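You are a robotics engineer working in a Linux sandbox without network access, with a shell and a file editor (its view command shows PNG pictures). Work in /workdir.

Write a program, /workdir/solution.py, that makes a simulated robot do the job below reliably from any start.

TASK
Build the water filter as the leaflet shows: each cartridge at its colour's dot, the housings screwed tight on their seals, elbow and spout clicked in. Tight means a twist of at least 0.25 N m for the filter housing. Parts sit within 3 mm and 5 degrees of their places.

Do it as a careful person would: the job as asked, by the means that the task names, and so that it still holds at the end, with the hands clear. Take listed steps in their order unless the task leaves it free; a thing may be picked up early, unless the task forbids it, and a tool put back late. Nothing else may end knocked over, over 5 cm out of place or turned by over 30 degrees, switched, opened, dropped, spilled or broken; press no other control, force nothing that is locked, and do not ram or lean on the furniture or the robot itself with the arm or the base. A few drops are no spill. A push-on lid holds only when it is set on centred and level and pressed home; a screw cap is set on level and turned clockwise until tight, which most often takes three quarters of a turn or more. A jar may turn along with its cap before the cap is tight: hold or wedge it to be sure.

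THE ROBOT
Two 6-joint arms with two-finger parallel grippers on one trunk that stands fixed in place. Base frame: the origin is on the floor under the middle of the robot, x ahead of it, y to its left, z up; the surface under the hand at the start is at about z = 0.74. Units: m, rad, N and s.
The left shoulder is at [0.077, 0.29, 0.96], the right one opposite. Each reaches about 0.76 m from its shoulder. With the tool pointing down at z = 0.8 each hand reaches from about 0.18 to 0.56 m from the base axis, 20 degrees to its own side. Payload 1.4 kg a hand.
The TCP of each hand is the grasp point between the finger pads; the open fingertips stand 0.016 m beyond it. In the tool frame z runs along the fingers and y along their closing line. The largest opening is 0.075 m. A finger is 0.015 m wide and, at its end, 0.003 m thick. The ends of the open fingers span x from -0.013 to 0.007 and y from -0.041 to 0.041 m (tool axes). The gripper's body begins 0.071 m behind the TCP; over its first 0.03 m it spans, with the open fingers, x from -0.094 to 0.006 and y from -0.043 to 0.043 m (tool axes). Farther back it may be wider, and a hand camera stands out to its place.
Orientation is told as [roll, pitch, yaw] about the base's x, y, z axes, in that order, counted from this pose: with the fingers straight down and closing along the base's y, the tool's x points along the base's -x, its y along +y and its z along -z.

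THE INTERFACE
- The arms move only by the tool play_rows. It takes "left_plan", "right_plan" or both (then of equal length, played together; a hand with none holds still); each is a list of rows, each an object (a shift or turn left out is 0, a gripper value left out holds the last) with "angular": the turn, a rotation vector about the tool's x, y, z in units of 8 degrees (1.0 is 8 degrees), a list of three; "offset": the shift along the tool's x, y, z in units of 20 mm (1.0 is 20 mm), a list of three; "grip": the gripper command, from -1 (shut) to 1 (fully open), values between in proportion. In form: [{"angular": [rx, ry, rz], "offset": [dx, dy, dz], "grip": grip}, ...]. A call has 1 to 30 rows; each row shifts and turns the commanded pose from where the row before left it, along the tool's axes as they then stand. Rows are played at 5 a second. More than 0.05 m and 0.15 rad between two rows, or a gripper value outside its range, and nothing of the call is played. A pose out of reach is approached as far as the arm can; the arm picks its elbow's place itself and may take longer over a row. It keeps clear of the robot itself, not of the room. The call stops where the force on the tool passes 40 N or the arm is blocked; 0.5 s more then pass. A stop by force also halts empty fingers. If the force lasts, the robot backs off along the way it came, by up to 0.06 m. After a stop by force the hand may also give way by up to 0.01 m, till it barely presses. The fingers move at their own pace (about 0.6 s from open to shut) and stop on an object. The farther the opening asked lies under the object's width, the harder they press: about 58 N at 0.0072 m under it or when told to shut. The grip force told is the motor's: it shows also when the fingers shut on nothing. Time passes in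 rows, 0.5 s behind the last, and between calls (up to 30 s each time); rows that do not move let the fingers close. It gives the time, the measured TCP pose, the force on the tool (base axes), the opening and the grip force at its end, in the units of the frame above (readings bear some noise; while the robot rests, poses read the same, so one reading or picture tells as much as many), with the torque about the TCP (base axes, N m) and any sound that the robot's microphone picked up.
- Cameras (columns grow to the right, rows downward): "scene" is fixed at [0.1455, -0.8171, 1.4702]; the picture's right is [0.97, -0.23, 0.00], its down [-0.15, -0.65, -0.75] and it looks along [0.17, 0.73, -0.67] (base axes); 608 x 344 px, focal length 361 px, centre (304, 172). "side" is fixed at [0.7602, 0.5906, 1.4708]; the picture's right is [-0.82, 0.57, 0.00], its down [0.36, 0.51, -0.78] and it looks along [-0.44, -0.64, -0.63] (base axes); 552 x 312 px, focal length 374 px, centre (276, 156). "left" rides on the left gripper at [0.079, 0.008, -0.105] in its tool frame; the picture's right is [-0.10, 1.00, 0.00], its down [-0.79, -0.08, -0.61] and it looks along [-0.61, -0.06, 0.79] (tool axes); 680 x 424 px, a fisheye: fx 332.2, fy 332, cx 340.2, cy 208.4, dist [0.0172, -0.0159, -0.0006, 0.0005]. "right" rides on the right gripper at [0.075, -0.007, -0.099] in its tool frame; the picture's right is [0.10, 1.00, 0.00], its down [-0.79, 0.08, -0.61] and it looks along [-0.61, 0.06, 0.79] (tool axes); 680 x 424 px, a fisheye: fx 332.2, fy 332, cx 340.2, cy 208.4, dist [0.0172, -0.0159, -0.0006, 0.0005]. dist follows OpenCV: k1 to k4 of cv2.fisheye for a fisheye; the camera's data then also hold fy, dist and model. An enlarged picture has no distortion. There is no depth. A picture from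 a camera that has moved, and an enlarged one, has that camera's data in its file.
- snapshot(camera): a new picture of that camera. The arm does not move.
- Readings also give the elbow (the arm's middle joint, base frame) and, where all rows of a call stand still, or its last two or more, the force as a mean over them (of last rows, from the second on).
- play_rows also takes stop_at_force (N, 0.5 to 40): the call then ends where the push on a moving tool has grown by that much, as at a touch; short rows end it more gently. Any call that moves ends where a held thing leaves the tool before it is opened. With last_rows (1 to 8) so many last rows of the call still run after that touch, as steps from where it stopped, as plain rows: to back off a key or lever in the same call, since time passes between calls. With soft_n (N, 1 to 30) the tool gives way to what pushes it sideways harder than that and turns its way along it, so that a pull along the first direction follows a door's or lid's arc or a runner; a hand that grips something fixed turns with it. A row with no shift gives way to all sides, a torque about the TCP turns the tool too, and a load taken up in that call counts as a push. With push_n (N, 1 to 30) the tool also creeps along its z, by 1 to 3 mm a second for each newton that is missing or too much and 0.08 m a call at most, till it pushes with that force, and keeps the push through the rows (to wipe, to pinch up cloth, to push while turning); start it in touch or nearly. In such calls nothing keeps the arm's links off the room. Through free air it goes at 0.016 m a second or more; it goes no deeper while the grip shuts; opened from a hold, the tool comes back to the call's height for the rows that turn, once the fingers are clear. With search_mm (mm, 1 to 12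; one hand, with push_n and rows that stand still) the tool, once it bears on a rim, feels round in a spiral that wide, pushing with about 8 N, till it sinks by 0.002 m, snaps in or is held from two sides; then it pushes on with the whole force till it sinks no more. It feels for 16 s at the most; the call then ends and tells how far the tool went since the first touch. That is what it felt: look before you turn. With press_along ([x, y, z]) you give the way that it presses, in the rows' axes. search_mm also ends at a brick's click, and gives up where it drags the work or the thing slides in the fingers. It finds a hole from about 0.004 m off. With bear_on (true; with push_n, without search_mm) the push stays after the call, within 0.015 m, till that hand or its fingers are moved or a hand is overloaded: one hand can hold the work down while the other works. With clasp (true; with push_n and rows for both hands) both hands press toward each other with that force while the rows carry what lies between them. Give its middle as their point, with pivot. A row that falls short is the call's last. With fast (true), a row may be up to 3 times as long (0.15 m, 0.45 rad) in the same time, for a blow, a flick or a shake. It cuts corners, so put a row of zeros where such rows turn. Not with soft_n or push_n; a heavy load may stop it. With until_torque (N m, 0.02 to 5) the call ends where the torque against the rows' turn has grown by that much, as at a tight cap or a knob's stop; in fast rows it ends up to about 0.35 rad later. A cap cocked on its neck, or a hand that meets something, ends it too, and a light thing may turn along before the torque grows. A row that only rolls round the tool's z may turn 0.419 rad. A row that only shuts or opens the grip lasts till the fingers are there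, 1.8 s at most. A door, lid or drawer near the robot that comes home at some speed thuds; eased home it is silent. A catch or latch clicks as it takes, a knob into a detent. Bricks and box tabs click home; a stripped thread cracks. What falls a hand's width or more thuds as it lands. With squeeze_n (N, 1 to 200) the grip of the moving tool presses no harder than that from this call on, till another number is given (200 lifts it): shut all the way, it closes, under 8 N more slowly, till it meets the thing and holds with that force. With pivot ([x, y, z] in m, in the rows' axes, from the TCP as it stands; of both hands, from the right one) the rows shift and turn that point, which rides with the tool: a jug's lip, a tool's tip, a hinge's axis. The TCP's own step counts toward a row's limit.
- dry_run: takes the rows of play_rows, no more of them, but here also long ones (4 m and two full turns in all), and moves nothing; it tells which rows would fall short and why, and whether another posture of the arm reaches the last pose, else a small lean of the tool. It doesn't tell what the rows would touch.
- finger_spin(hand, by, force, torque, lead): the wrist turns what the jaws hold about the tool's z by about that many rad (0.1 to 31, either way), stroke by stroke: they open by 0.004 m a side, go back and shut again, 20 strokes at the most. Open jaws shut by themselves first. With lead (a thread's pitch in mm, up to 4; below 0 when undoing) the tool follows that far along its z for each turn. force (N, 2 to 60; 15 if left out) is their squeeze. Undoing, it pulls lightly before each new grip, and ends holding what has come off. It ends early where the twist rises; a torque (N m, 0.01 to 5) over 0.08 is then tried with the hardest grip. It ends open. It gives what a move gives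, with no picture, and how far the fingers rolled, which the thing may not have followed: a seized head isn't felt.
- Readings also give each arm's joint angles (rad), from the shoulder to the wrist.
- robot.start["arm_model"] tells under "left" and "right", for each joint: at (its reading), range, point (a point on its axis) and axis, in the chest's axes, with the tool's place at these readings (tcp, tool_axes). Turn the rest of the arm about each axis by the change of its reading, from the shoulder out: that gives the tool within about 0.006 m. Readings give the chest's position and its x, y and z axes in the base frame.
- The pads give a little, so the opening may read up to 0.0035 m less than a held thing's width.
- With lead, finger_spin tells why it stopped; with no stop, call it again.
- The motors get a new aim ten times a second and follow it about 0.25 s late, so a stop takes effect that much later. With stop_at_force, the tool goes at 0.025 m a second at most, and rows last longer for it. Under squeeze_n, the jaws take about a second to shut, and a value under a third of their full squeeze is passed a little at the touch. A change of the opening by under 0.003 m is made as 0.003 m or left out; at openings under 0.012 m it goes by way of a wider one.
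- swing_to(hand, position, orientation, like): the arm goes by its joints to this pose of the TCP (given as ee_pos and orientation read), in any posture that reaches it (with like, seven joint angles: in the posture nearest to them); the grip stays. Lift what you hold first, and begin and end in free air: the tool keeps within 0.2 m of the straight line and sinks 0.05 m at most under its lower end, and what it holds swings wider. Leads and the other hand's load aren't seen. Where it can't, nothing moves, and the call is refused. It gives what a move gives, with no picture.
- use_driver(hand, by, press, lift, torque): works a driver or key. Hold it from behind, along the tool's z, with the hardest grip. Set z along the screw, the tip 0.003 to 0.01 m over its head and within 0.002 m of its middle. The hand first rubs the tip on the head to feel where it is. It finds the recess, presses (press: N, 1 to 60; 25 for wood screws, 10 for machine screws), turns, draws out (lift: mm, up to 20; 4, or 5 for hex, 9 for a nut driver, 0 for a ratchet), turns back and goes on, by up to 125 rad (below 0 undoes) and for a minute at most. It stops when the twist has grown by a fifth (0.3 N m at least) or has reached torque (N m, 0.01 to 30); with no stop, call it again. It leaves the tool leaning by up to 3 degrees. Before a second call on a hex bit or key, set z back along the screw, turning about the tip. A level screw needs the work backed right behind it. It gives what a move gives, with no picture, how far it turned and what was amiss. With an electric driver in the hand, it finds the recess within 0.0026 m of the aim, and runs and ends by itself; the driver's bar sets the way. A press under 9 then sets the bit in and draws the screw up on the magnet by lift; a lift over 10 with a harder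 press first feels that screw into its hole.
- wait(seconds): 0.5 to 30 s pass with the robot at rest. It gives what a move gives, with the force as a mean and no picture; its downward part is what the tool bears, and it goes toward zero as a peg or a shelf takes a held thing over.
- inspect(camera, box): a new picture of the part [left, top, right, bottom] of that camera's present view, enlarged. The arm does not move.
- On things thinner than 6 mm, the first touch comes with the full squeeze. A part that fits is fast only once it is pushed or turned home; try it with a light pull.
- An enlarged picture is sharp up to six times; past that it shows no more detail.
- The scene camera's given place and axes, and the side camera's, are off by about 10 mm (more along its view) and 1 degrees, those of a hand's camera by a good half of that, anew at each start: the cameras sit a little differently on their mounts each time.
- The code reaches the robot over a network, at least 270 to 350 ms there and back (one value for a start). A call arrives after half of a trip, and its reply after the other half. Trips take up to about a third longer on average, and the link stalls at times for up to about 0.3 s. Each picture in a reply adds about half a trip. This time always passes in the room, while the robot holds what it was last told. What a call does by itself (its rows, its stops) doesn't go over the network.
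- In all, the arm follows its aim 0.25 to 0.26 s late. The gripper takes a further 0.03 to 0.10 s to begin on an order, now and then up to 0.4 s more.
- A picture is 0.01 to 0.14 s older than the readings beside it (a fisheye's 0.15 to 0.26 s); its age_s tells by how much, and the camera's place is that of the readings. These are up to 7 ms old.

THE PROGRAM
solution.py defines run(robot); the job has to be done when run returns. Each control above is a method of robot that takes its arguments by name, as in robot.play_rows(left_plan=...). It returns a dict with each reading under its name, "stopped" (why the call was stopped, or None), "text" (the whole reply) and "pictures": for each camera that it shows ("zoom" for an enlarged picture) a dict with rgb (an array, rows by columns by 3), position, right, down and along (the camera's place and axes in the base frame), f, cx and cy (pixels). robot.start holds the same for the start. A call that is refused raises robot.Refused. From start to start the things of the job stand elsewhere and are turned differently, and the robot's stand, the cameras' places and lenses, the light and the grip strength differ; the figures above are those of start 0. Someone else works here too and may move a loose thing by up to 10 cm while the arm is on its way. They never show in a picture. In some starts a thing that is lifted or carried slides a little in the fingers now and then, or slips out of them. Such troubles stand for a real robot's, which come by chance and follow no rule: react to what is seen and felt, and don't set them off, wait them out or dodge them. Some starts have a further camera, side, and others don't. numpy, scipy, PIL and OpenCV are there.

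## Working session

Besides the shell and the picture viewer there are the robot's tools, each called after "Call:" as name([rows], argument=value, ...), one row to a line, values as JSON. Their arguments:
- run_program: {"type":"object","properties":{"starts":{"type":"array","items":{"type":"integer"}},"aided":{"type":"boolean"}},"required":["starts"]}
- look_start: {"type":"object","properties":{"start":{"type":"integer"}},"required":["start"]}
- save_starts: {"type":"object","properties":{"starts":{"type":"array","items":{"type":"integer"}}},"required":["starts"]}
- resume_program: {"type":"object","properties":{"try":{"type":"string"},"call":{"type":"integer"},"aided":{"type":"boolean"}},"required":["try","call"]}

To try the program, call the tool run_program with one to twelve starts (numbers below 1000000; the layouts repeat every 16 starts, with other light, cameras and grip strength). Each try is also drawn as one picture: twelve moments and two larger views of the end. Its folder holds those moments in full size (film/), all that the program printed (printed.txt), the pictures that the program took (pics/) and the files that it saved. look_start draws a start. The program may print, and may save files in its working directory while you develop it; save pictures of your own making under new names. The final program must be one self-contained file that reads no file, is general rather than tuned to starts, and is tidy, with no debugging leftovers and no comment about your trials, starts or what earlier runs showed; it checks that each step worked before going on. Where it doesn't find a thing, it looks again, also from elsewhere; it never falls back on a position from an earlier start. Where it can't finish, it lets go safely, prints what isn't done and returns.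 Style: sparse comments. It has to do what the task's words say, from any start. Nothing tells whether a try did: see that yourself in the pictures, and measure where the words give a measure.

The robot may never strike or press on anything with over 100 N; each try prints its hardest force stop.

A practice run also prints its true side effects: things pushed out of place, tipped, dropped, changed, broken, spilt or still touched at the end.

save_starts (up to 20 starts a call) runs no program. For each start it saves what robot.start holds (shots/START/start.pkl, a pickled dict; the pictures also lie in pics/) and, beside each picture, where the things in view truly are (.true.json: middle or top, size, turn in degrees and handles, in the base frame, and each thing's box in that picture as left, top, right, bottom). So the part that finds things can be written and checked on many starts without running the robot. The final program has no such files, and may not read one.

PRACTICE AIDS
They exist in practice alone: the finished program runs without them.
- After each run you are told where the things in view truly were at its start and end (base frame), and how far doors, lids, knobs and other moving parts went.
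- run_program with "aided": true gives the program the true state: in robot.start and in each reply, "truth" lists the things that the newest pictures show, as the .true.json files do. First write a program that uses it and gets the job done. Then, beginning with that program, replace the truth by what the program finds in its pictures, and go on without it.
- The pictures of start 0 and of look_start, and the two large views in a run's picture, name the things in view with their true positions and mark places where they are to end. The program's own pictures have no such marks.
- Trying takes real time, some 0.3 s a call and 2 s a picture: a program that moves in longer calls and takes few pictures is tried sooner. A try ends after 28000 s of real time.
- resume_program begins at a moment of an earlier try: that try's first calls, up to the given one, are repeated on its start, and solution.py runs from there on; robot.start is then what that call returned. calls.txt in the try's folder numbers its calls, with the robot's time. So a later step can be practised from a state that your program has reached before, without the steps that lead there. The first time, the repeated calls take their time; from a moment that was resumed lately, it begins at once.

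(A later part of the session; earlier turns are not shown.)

```bash
cd /workdir && cat src/a_core.py src/b_cam.py src/c_edge.py src/d_shapes.py
```

```text
from itertools import islice

import cv2
import numpy as np
from scipy.ndimage import maximum_filter1d, minimum_filter1d
from scipy.spatial.transform import Rotation

TABLE = 0.74
EX, EY, EZ = np.eye(3)
DOWN = np.diag([-1.0, 1.0, -1.0])
HANDS = ('left', 'right')


# ---------------------------------------------------------------- geometry

def unit(v):
    v = np.asarray(v, float)
    return v / (np.linalg.norm(v, axis=-1, keepdims=True) + 1e-12)


def norm(v):
    return float(np.linalg.norm(v))


def dot(a, b):
    return (a * b).sum(-1)


def rot(v):
    v = np.asarray(v, float)
    if v.ndim == 1:
        return cv2.Rodrigues(v.reshape(3, 1))[0]
    return Rotation.from_rotvec(v.reshape(-1, 3)).as_matrix().reshape(v.shape + (3,))


def rotvec(R):
    return Rotation.from_matrix(R[..., :3, :3]).as_rotvec()


def pose(R=None, p=(0, 0, 0)):
    R, p = np.eye(3) if R is None else np.asarray(R, float), np.asarray(p, float)
    T = np.zeros(np.broadcast_shapes(R.shape[:-2], p.shape[:-1]) + (4, 4))
    T[..., :3, :3], T[..., :3, 3], T[..., 3, 3] = R, p, 1
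    return T


def shift(p):
    return pose(None, p)


def spin(angle, axis=EZ):
    return pose(rot(np.asarray(angle, float)[..., None] * axis))


def inv(T):
    R = np.swapaxes(T[..., :3, :3], -1, -2)
    return pose(R, -(R @ T[..., :3, 3:])[..., 0])


def apply(T, p):
    """Points under a pose; several poses put their index first."""
    p = np.asarray(p, float)
    turned = p @ np.swapaxes(T[..., :3, :3], -1, -2)
    return turned + (T[..., :3, 3] if p.ndim == 1 else T[..., None, :3, 3])


def wrap(a):
    return (a + np.pi) % (2 * np.pi) - np.pi


def nudge(x):
    """A pose from a shift and a rotation vector."""
    return pose(rot(x[3:6]), x[:3])


def frame(z, x, p=(0, 0, 0)):
    """The pose with this z axis whose x axis lies nearest to x."""
    z = unit(z)
    y = unit(np.cross(z, x))
    x = np.cross(y, z)
    return pose(np.stack(np.broadcast_arrays(x, y, z), -1), p)


def tool_down(p, yaw=0.0, pitch=0.0):
    """Fingers down; a positive pitch swings them forward, away from the camera."""
    return shift(p) @ spin(yaw) @ spin(pitch, -EY) @ pose(DOWN)


def blend(A, B, t):
    t = np.asarray(t, float)[..., None]
    R = A[:3, :3] @ rot(t * rotvec(A[:3, :3].T @ B[:3, :3]))
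    return pose(R, A[:3, 3] + t * (B[:3, 3] - A[:3, 3]))


def gap(A, B):
    """Distance and angle between two poses."""
    return norm(A[:3, 3] - B[:3, 3]), norm(rotvec(A[:3, :3].T @ B[:3, :3]))


def angle_about(axis, a, b):
    return np.arctan2(dot(axis, np.cross(a, b)), dot(a, b) - dot(axis, a) * dot(axis, b))


def turned(v, axis, angle):
    c, s = np.cos(angle)[..., None], np.sin(angle)[..., None]
    return v * c + np.cross(axis, v) * s + axis * dot(axis, v)[..., None] * (1 - c)


def ramp(x, low, high):
    return np.clip((x - low) / (high - low), 0, 1)


def grid(*values):
    return [g.ravel() for g in np.meshgrid(*values, indexing='ij')]


class Chain:
    """Kinematics of one arm: a yaw, three parallel pitches and a two-axis wrist."""
    USED = [0, 1, 3, 4, 5, 6]

    def __init__(self, model, chest):
        pick = lambda key: np.array(model[key], float)[self.USED]
        self.q0, self.limits = pick('at'), pick('range')
        self.point = apply(chest, pick('point'))
        self.axis = unit(pick('axis') @ chest[:3, :3].T)
        R = Rotation.from_matrix(np.array(model['tool_axes']).T).as_matrix()
        self.home = chest @ pose(R, model['tcp'])
        self.wrist = self.point[5] + self.axis[5] * (self.axis[5] @ (self.point[4] - self.point[5]))

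    def frames(self, q):
        out, T = [], np.eye(4)
        for i in range(6):
            R = rot((q[..., i, None] - self.q0[i]) * self.axis[i])
            T = T @ pose(R, self.point[i] - R @ self.point[i])
            out.append(T)
        return out

    def fk(self, q):
        return self.frames(np.asarray(q, float))[-1] @ self.home

    def axes(self, q):
        """A point on each joint's axis, and the axis."""
        F = np.stack(self.frames(q), -3)
        turn = lambda v: (F[..., :3, :3] @ v[:, :, None])[..., 0]
        return turn(self.point) + F[..., :3, 3], turn(self.axis)

    def jacobian(self, q, at):
        points, axes = self.axes(q)
        return np.hstack([np.cross(axes, at - points), axes]).T

    def ik(self, T):
        """Elbow-up joint angles; not a number where the pose is too far away."""
        ax, pt, n = self.axis, self.point, self.axis[1]
        G = T @ inv(self.home)
        wrist = apply(G, self.wrist) - pt[0]
        yaw = angle_about(ax[0], self.wrist - pt[0], wrist)
        wrist, z, x = (turned(v, ax[0], -yaw) for v in (wrist, G[..., :3, :3] @ ax[5], G[..., :3, :3] @ ax[4]))
        sense = np.sign(np.cross(ax[4], ax[5]) @ n)
        side = sense * (np.arcsin(np.clip(z @ n, -1, 1)) - np.arcsin(ax[5] @ n))
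        total = angle_about(n, turned(ax[5], ax[4], side), z)
        roll = angle_about(ax[5], ax[4], turned(turned(x, n, -total), ax[4], -side))
        flat = lambda v: v - n * dot(n, v)[..., None]
        goal = flat(wrist + pt[0] + turned(pt[3] - self.wrist, n, total) - pt[1])
        upper, fore = flat(pt[2] - pt[1]), flat(pt[3] - pt[2])
        c = (dot(goal, goal) - upper @ upper - fore @ fore) / (2 * norm(upper) * norm(fore))
        bend = angle_about(n, upper, fore)
        elbow = np.sign(bend) * np.arccos(np.where(np.abs(c) > 1, np.nan, c)) - bend
        lift = angle_about(n, upper + turned(fore, n, elbow), goal)
        d = np.stack([yaw, lift, elbow, total - lift - elbow, side, roll], -1)
        mid = self.limits.mean(1)
        return mid + wrap(self.q0 + d - mid)

    def margin(self, q):
        """Least distance of a joint from its end (rad); negative where out of reach."""
        room = np.minimum(q - self.limits[:, 0], self.limits[:, 1] - q) - [0, 0, 0.3, 0, 0.15, 0]
        return np.nan_to_num(room.min(-1), nan=-1.0)


# ---------------------------------------------------------------- pictures

class View:
    """A picture with its lens; T is the camera's pose as read."""

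    def __init__(self, pic):
        self.rgb = np.asarray(pic['rgb'])
        self.h, self.w = self.rgb.shape[:2]
        self.f = np.array([pic['f'], pic.get('fy', pic['f'])], float)
        self.c = np.array([pic['cx'], pic['cy']], float) - 0.5
        self.k = np.array(pic['dist'], float) if pic.get('model') == 'fisheye' else None
        R = np.array([pic['right'], pic['down'], pic['along']], float).T
        self.T = pose(Rotation.from_matrix(R).as_matrix(), pic['position'])
        self.zoom = max(1.0, self.f[0] / 332) if self.k is None else 1.0
        self.soft = cv2.GaussianBlur(self.rgb.astype(np.float32), (0, 0), 0.7)
        self.blocked = np.full((self.h, self.w), 9.0, np.float32)
        self.cache = {}

    def slopes(self, blur):
        if blur not in self.cache:
            img = cv2.GaussianBlur(self.soft, (0, 0), blur)
            gx, gy = (cv2.Sobel(img, cv2.CV_32F, a, 1 - a, scale=blur / 4) for a in (1, 0))
            self.cache[blur] = gx, gy, img.mean(2)
        return self.cache[blur]

    def edges(self):
        """The strength of sharp edges round each pixel, as a tensor of their directions."""
        if 'edges' not in self.cache:
            gx, gy = (cv2.Sobel(self.soft, cv2.CV_32F, a, 1 - a, scale=0.25) for a in (1, 0))
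            tensor = np.dstack([(gx * gx).mean(2), (gx * gy).mean(2), (gy * gy).mean(2)])
            size = tensor[..., 0] + tensor[..., 2] + 1e-6
            sharp = np.sqrt(size) - cv2.erode(np.sqrt(size), np.ones((5, 5), np.uint8))
            worth = ramp(sharp / (0.7 + self.grain() + 0.01 * self.soft.mean(2)), 0.6, 2.5)
            self.cache['edges'] = cv2.GaussianBlur(tensor * (worth / size)[..., None], (0, 0), 1.5)
        return self.cache['edges']

    def grain(self):
        if 'grain' not in self.cache:
            step = self.soft[::5, 2:] - self.soft[::5, :-2]
            self.cache['grain'] = float(np.sqrt(np.median((step * step).mean(-1))))
        return self.cache['grain']

    def clear(self, uv, depth):
        """Whether points lie in the picture and nothing known stands before them."""
        u, v = np.round(uv[..., 0]).astype(int), np.round(uv[..., 1]).astype(int)
        ok = (u > 2) & (v > 2) & (u < self.w - 3) & (v < self.h - 3)
        if self.k is not None:
            ok &= np.linalg.norm(uv - self.c, axis=-1) < 1.06 * self.f[0]
        return ok & (depth < self.blocked[np.clip(v, 0, self.h - 1), np.clip(u, 0, self.w - 1)])

    def bend(self, th):
        t = th * th
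        return th * (1 + t * (self.k[0] + t * (self.k[1] + t * (self.k[2] + t * self.k[3]))))

    def pixel(self, p):
        """Pixels of points in the camera's frame."""
        if self.k is None:
            return self.c + self.f * p[..., :2] / np.maximum(p[..., 2:], 1e-4)
        r = np.hypot(p[..., 0], p[..., 1]) + 1e-12
        th = np.arctan2(r, p[..., 2])
        d = np.where(th < 1.4, self.bend(np.minimum(th, 1.4)), 3.0)
        return self.c + self.f * p[..., :2] * (d / r)[..., None]

    def ray(self, uv):
        m = (np.asarray(uv, float) - self.c) / self.f
        if self.k is None:
            return unit(np.concatenate([m, np.ones_like(m[..., :1])], -1))
        d = np.linalg.norm(m, axis=-1, keepdims=True) + 1e-12
        th = d.copy()
        for _ in range(6):
            th = th + (d - self.bend(th))
        return np.concatenate([m / d * np.sin(th), np.cos(th)], -1)

    def project(self, p):
        return self.pixel(apply(inv(self.T), p))

    def on_plane(self, uv, z):
        d = self.ray(uv) @ self.T[:3, :3].T
        return self.T[:3, 3] + d * (z - self.T[2, 3]) / np.minimum(d[..., 2:], -1e-3)


# ---------------------------------------------------------------- outlines

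ANY = np.zeros(3)
LIGHT = np.ones(3) / 3
DARK = -LIGHT
RED = np.array([0.8, -1.3, 0.5])
GREEN = np.array([-0.6, 1.0, -0.4])
BLUE = np.array([-0.7, -0.3, 1.0])
WOOD = np.array([-0.4, 1.4, -1.0])


class Outline:
    """Edge points of a shape: place, tangent, outward way, and the tint of the inner side.

    Faint edges (of chrome or clear plastic) are known by being the outermost sharp ones.
    """

    def __init__(self, eye):
        self.eye, self.parts, self.solids, self.faint = np.asarray(eye, float), [], [], False

    def add(self, p, tangent, out, tint, keep=True):
        p = np.atleast_2d(p)
        cols = [np.broadcast_to(a, p.shape) for a in (p, tangent, out, tint)]
        keep = np.broadcast_to(keep, len(p))[:, None]
        self.parts.append(np.hstack(cols + [keep, np.full((len(p), 1), self.faint)]))

    def circle(self, c, r, tint, n=24, axis=EZ, side=None, hole=False):
        """side: 'near' or 'far' keeps the half that does or doesn't face the eye."""
        u = unit(np.cross(axis, EY if abs(axis[1]) < 0.9 else EX))
        a = (np.arange(n)[:, None] + 0.5) * 2 * np.pi / n
        out = np.cos(a) * u + np.sin(a) * np.cross(axis, u)
        p = np.asarray(c) + r * out
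        facing = np.sum(unit(self.eye - p) * out, 1)
        keep = {None: True, 'near': facing > 0, 'far': facing <= 0}[side]
        tangent = np.cross(axis, out)
        self.add(p, tangent, -out if hole else out, tint, keep)
        return p, out, facing

    def flanks(self, a, b, r, tint, n=6):
        a, b = np.asarray(a, float), np.asarray(b, float)
        axis = unit(b - a)
        e = self.eye - a
        e = e - axis * (axis @ e)
        c = min(r / (norm(e) + 1e-9), 1.0)
        t = (np.arange(n)[:, None] + 0.5) / n
        for s in (1, -1):
            out = c * unit(e) + s * np.sqrt(1 - c * c) * np.cross(axis, unit(e))
            self.add(a + t * (b - a) + r * out, axis, out, tint, c < 1)

    def rim(self, c, r, axis, tint, n=24, inner=None):
        """The end of a cylinder, axis outward: its outline, and with inner the edge before its face."""
        axis = np.asarray(axis, float)
        seen = (self.eye - c) @ axis > 0
        p, out, facing = self.circle(c, r, tint, n, axis, 'far' if seen else 'near')
        if not seen:
            self.parts[-1][:, 6:9] = unit(out + axis)
        if inner is not None:
            self.add(p, np.cross(axis, out), out, inner, seen & (facing > 0))

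    def lathe(self, foot, profile, tint, n, creases=()):
        """A convex upright body from its rings (radius, height), upward; creases: rings that show before its faces."""
        rings = np.vstack([profile, [0, profile[-1][1]]])
        faces = np.vstack([[0, -1], np.diff(rings, axis=0)[:, ::-1] * [1, -1]])
        for k, (r, z) in enumerate(profile):
            p, out, _ = self.circle(foot + EZ * z, r, tint, n)
            below, above = (unit(a * out + b * EZ) for a, b in faces[k:k + 2])
            sees_below, sees_above = dot(below, self.eye - p) > 0, dot(above, self.eye - p) > 0
            self.parts[-1][:, 6:9], self.parts[-1][:, 12] = unit(below + above), sees_below != sees_above
            if k in creases:
                self.add(p, np.cross(EZ, out), out, ANY, sees_below & sees_above)

    def solid(self, a, b, r):
        self.solids.append((np.asarray(a, float), np.asarray(b, float), r))

    def table(self):
        rows = np.vstack(self.parts)
        for a, b, r in self.solids:
            rows[hidden(rows[:, :3], self.eye, a, b, r), 12] = 0
        return rows


def hidden(p, eye, a, b, r):
    """Whether the cylinder from a to b lies between the points and the eye."""
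    length = norm(b - a)
    axis = (b - a) / length
    o, d = p - a, eye - p
    oz, dz = o @ axis, d @ axis
    o, d = o - oz[:, None] * axis, d - dz[:, None] * axis
    A, B, C = (d * d).sum(1) + 1e-12, (o * d).sum(1), (o * o).sum(1) - r * r
    root = np.sqrt(np.maximum(B * B - A * C, 0))
    dz = np.where(abs(dz) < 1e-9, 1e-9, dz)
    z0, z1 = -oz / dz, (length - oz) / dz
    lo = np.maximum(np.maximum((-B - root) / A, np.minimum(z0, z1)), 0)
    hi = np.minimum(np.minimum((-B + root) / A, np.maximum(z0, z1)), 1)
    return hi - lo > 0.004


def sample(img, uv):
    uv = np.asarray(uv, np.float32)
    flat = uv.reshape(-1, 2)
    pad = -len(flat) % 1024
    grid = np.vstack([flat, np.zeros((pad, 2), np.float32)]).reshape(-1, 1024, 2)
    got = cv2.remap(img, grid[..., 0], grid[..., 1], cv2.INTER_LINEAR, borderMode=cv2.BORDER_REPLICATE)
    return got.reshape(-1, *img.shape[2:])[:len(flat)].reshape(uv.shape[:-1] + img.shape[2:])


def place_outline(view, X, rows):
    """Pixels and outward normals of an outline whose shape stands at X in the camera's frame."""
    p = apply(X, rows[:, :3])
    uv = view.pixel(p)
    t = unit(view.pixel(p + 1e-4 * rows[:, 3:6] @ X[:3, :3].T) - uv)
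    n = np.stack([t[:, 1], -t[:, 0]], 1)
    out = view.pixel(p + 1e-4 * rows[:, 6:9] @ X[:3, :3].T) - uv
    n *= np.where((n * out).sum(1) < 0, -1, 1)[:, None]
    ok = (rows[:, 12] > 0) & (p[:, 2] > 0.02) & view.clear(uv, np.linalg.norm(p, axis=1))
    return uv, n, ok


def contrast(step, level, tint):
    """Strength of a colour step (inner minus outer), in the sense that the tint asks for."""
    plain = np.abs(tint).sum(-1) == 0
    return np.where(plain, np.sqrt((step * step).mean(-1)), (step * tint).sum(-1)) / (level + 25)


def edge_peaks(view, uv, n, rows, reach):
    """Edges along each point's normal, in half pixels: their exact shifts, and their worth from 0 to 1."""
    half = int(2 * reach) + 15
    s = np.arange(-half, half + 1) / 2
    t = np.stack([-n[:, 1], n[:, 0]], 1)
    line = uv[:, None] + s[None, :, None] * n[:, None]
    along = (-1.5, 0, 1.5) if view.zoom < 2 else (-3, -1.5, 0, 1.5, 3)
    prof = sum(sample(view.soft, line + k * t[:, None]) for k in along) / len(along)
    step, s = prof[:, :-4] - prof[:, 4:], s[2:-2]
    level = (prof[:, :-4] + prof[:, 4:]).mean(-1) / 2
    g = contrast(step, level, rows[:, None, 9:12])
    raw, worth = g * (level + 25), 0.8 * ramp(g, 0.015, 0.07) + 0.2 * ramp(g, 0.07, 0.25)
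    faint = rows[:, 13] > 0
    if faint.any():
        sharp = raw[faint] - minimum_filter1d(raw[faint], 15, axis=1)
        beyond = np.roll(maximum_filter1d(sharp, 9, axis=1), -9, axis=1)
        noise = 0.5 + 0.6 * view.grain()
        worth[faint] = ramp(sharp / noise, 0.8, 2.5) * (1 - 0.7 * ramp(beyond / (noise + 0.15 * sharp), 1, 2))
    a, b, c = raw[:, 11:-13], raw[:, 12:-12], raw[:, 13:-11]
    fine = np.clip(0.5 * (a - c) / np.minimum(a - 2 * b + c, -1e-6), -0.5, 0.5)
    return s[12:-12] + 0.5 * fine, worth[:, 12:-12] * (b >= a) * (b >= c)


def best_edges(shifts, worth, expected, reach):
    i = (worth * np.exp(-0.7 * ((shifts - expected) / reach) ** 2)).argmax(1)
    return shifts[np.arange(len(i)), i], worth[np.arange(len(i)), i]


def best_motion(worth, J, reach, rng):
    """The parameter step, in prior deviations, under which most points come to lie on edges."""
    _, size, ways = np.linalg.svd(J / np.sqrt(len(J)), full_matrices=False)
    ways, size = ways[size > 0.15], size[size > 0.15]
    moves, index = (2 * J @ ways.T).astype(np.float32), np.arange(len(J))
    width = worth.shape[1]
    mean, root = np.zeros(len(ways)), np.diag(np.minimum(1, 0.5 * reach / size))
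    for blur in np.geomspace(max(reach / 6, 1), 0.7, 6):
        near = np.exp(-0.5 * (np.arange(-int(5 * blur), int(5 * blur) + 1) / (2 * blur)) ** 2)
        padded = np.pad(worth, ((0, 0), (len(near) // 2,) * 2)).astype(np.float32)
        table = np.max([padded[:, k:k + width] * w for k, w in enumerate(near)], 0)
        table[:, [0, -1]] = 0
        u = mean + rng.normal(size=(700, len(ways))) @ root.T
        at = np.clip(u.astype(np.float32) @ moves.T + width / 2, 0, width - 1).astype(int)
        best = u[np.argsort(0.004 * dot(u, u) - table[index, at].mean(1))[:25]]
        mean = best[:12].mean(0)
        root = np.linalg.cholesky(np.atleast_2d(np.cov(best.T)) + np.diag(np.minimum(0.4 * blur / size, 0.3) ** 2))
    return best[:3].mean(0) @ ways


def edge_scores(view, uv, n, tint, blur):
    """How well each outline point lies on an edge, from 0 to 1."""
    gx, gy, level = view.slopes(blur)
    step = -(sample(gx, uv) * n[..., :1] + sample(gy, uv) * n[..., 1:])
    return np.clip(contrast(step, sample(level, uv), tint), -0.05, 0.15) / 0.15


class Fit:
    """Parameters x that lay outlines on pictures.

    terms: (view, outline for an eye, the shape's pose in the camera's frame for x);
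    spread: the prior deviation of each parameter from zero.
    """

    def __init__(self, terms, spread, x=None):
        self.terms, self.spread = terms, np.asarray(spread, float)
        self.x = np.zeros(len(self.spread)) if x is None else np.array(x, float)
        self.info = np.zeros((len(self.x),) * 2)
        self.share, self.count = 0.0, 0

    def outlines(self):
        for view, shape, place in self.terms:
            X = place(self.x)
            rows = shape(inv(X)[:3, 3])
            uv, n, ok = place_outline(view, X, rows)
            yield view, place, rows[ok], uv[ok], n[ok]

    def misses(self, view, place, p, uv, n):
        """How far points lie beyond their marks, and how that changes with the parameters."""
        h = np.minimum(self.spread, 0.01) * 0.01
        X = np.array([place(self.x + d) for d in np.vstack([0 * h, np.diag(h)])])
        r = dot(view.pixel(apply(X, p)) - uv, n)
        return r[0], (r[1:] - r[0]).T / h

    def solve(self, marks, scale):
        r, J = (np.concatenate(each) for each in zip(*(self.misses(*mark[:-1]) for mark in marks)))
        weight = np.concatenate([mark[-1] for mark in marks])
        dx = np.zeros_like(self.x)
        for s in scale * np.array([2.0, 1.5, 1.0, 1.0, 1.0, 1.0]):
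            w = weight / (1 + ((r + J @ dx) / s) ** 2) ** 2 / 1.5 ** 2
            self.info = J.T @ (J * w[:, None])
            dx = -np.linalg.solve(self.info + np.diag(self.spread ** -2), J.T @ (w * r) + self.x / self.spread ** 2)
        self.x = self.x + dx
        return r + J @ dx, weight

    def coarse(self, reach, blur=2.0, together=False):
        """Shifts the outline over each picture to where it lies on the most edges."""
        s = np.arange(-reach, reach + 1e-6, blur)
        shifts = np.stack(grid(s, s), 1)
        seen = [item for item in self.outlines() if len(item[2]) >= 8]
        scores = [edge_scores(view, uv + view.zoom * shifts[:, None], n, rows[:, 9:12], blur * view.zoom).mean(1)
                  * (1 - 0.2 * dot(shifts, shifts) / reach ** 2) for view, _, rows, uv, n in seen]
        if together:
            scores = [np.mean(scores, 0)] * len(seen)
        if seen:
            self.solve([(view, place, rows[:, :3], uv + view.zoom * shifts[score.argmax()], n, np.ones(len(rows)))
                        for (view, place, rows, uv, n), score in zip(seen, scores)], 3.0)
        return self

    def search(self, reach):
        """Tries many poses in each picture, up to about this many pixels off."""
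        marks, rng = [], np.random.default_rng(0)
        for view, place, rows, uv, n in self.outlines():
            if len(rows) >= 8:
                shifts, worth = edge_peaks(view, uv, n, rows, reach * view.zoom)
                J = self.misses(view, place, rows[:, :3], uv, n)[1] * self.spread
                expected = J @ best_motion(worth, J, reach * view.zoom, rng)
                d, weight = best_edges(shifts, worth, expected[:, None], 1.5)
                marks.append((view, place, rows[:, :3], uv + d[:, None] * n, n, weight * (np.abs(d - expected) < 3)))
        if marks:
            self.solve(marks, 0.5 * reach)
            self.solve(marks, 2.0)
        return self

    def refine(self, reaches=(6, 4, 3, 2, 2)):
        for reach in reaches:
            marks = []
            for view, place, rows, uv, n in self.outlines():
                if len(rows) < 4:
                    continue
                far = reach * view.zoom ** 0.5
                d, weight = best_edges(*edge_peaks(view, uv, n, rows, far), 0, far)
                marks.append((view, place, rows[:, :3], uv + d[:, None] * n, n, weight))
            if not marks:
                self.share, self.count = 0.0, 0
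                return self
            r, weight = self.solve(marks, max(0.3 * reach, 0.7))
        self.count = len(r)
        self.share = float(np.mean(np.minimum(2 * weight, 1) * (np.abs(r) < 1.2)))
        return self


# ---------------------------------------------------------------- the parts

PLATE = np.array([0.175, 0.055, 0.03])
SEATS = np.array([[-0.092, 0.008, 0], [0, 0.008, 0], [0.092, 0.008, 0]])
PORTS = {'elbow': np.array([-0.152, 0.008, 0]), 'spout': np.array([0.152, 0.008, 0])}
BOSS_R, BOSS_TOP, PEG_R, PEG_TOP = 0.024, 0.046, 0.0068, 0.06
PORT_R, PORT_TOP, DOT_Y = 0.0109, 0.048, -0.038

# Finger: depth z, thickness, and how far it flares away from the camera.
FINGER = np.array([[0.0154, 0.0022, -0.005], [0.011, 0.0033, -0.0087], [0.003, 0.0047, -0.0173],
                   [-0.005, 0.0061, -0.024], [-0.013, 0.0077, -0.0302], [-0.027, 0.0136, -0.0412],
                   [-0.042, 0.0199, -0.06], [-0.056, 0.026, -0.097], [-0.071, 0.027, -0.097]])
FINGER_FRONT = 0.006


def finger_outline(eye, width):
    o = Outline(eye)
    z = np.linspace(0.0135, -0.04, 30)
    at = lambda z, col: np.interp(-z, -FINGER[:, 0], FINGER[:, col])
    for s in (1, -1):
        front = np.stack([0 * z + FINGER_FRONT, s * (width / 2 + at(z, 1)), z], 1)
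        far = np.stack([at(z, 2), s * (width / 2 + 0.035 * (0.016 - z)), z], 1)[:24]
        o.add(front, unit(np.gradient(front, axis=0)), s * EY, DARK)
        o.add(far, unit(np.gradient(far, axis=0)), -s * EY, DARK)
        o.add([[0.005, s * (width / 2 + t), FINGER[0, 0]] for t in np.linspace(0.0006, 0.0016, 4)], EY, EZ, DARK)
    return o.table()


def block(view, X, corners, grow=3):
    """Notes that the hull of these points hides what lies behind it."""
    p = apply(X, corners)
    if p[:, 2].min() < 0.005:
        return
    mask = np.zeros((view.h, view.w), np.uint8)
    hull = cv2.convexHull(np.clip(view.pixel(p), -3000, 3000).astype(np.int32))
    cv2.fillConvexPoly(mask, hull, 1)
    cv2.polylines(mask, [hull], True, 1, int(2 * grow * view.zoom) + 1)
    depth = np.linalg.norm(p, axis=1).mean() - 0.012
    view.blocked = np.where(mask > 0, np.minimum(view.blocked, depth), view.blocked)


def block_gripper(view, X, width):
    for s in (1, -1):
        for pair in zip(FINGER[:-1], FINGER[1:]):
            block(view, X, [[x, s * (width / 2 + y), z] for z, t, far in pair
                            for x in (FINGER_FRONT, far) for y in (0, t)])
    for y in np.arange(-0.06, 0.06, 0.02):
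        block(view, X, [[x, y + d, z] for x in (0.008, -0.09) for d in (0, 0.02) for z in (-0.056, -0.095)])


def block_balls(view, places, radii):
    corners = np.stack(grid(*[[-0.6, 0.6]] * 3), 1)
    for place, r in zip(places, radii):
        block(view, inv(view.T), place + r * np.vstack([corners, np.eye(3), -np.eye(3)]))


def plate_edges(o):
    half, bevel = PLATE * [1, 1, 0.5], 0.005
    middle = EZ * half[2]
    for a, n in ((0, 40), (1, 14)):
        b, axis = 1 - a, np.eye(3)[a]
        for sb in (1, -1):
            for sz in (1, -1):
                p = np.zeros((n, 3))
                p[:, a] = np.linspace(-1, 1, n) * (half[a] - 0.012)
                p[:, b], p[:, 2] = sb * (half[b] - bevel), sz * (half[2] - bevel)
                e = (o.eye - middle - p[0]) * (1 - axis)
                k = min(bevel / norm(e), 1.0)
                outs = [k * unit(e) + s * np.sqrt(1 - k * k) * np.cross(axis, unit(e)) for s in (1, -1)]
                out = max(outs, key=lambda v: min(v[b] * sb, v[2] * sz))
                o.add(p + middle + bevel * out, axis, out, LIGHT, min(out[b] * sb, out[2] * sz) >= 0)


def base_outline(eye):
    o, top = Outline(eye), PLATE[2]
    plate_edges(o)
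    for seat in SEATS:
        o.circle([seat[0], DOT_Y, top], 0.0089, DARK, 16)
        o.lathe(seat, [(BOSS_R, top), (BOSS_R, 0.0428), (0.0224, BOSS_TOP)], DARK, 36, [2])
        o.flanks(seat + EZ * top, seat + EZ * 0.043, BOSS_R - 0.0002, DARK, 3)
        o.solid(seat + EZ * top, seat + EZ * 0.045, 0.0215)
        o.lathe(seat, [(PEG_R, BOSS_TOP), (PEG_R, 0.058), (0.0051, PEG_TOP)], ANY, 10)
        o.flanks(seat + EZ * BOSS_TOP, seat + EZ * 0.058, PEG_R, ANY, 3)
        o.solid(seat + EZ * top, seat + EZ * 0.059, 0.0058)
    for name, tint in (('elbow', BLUE), ('spout', ANY)):
        port = PORTS[name]
        o.lathe(port, [(PORT_R, top), (PORT_R, PORT_TOP)], tint, 24)
        o.flanks(port + EZ * top, port + EZ * PORT_TOP, PORT_R, tint, 5)
        o.circle(port + EZ * PORT_TOP, 0.0066, ANY, 10)
        o.solid(port + EZ * top, port + EZ * (PORT_TOP - 0.001), PORT_R - 0.0007)
    return o.table()
```

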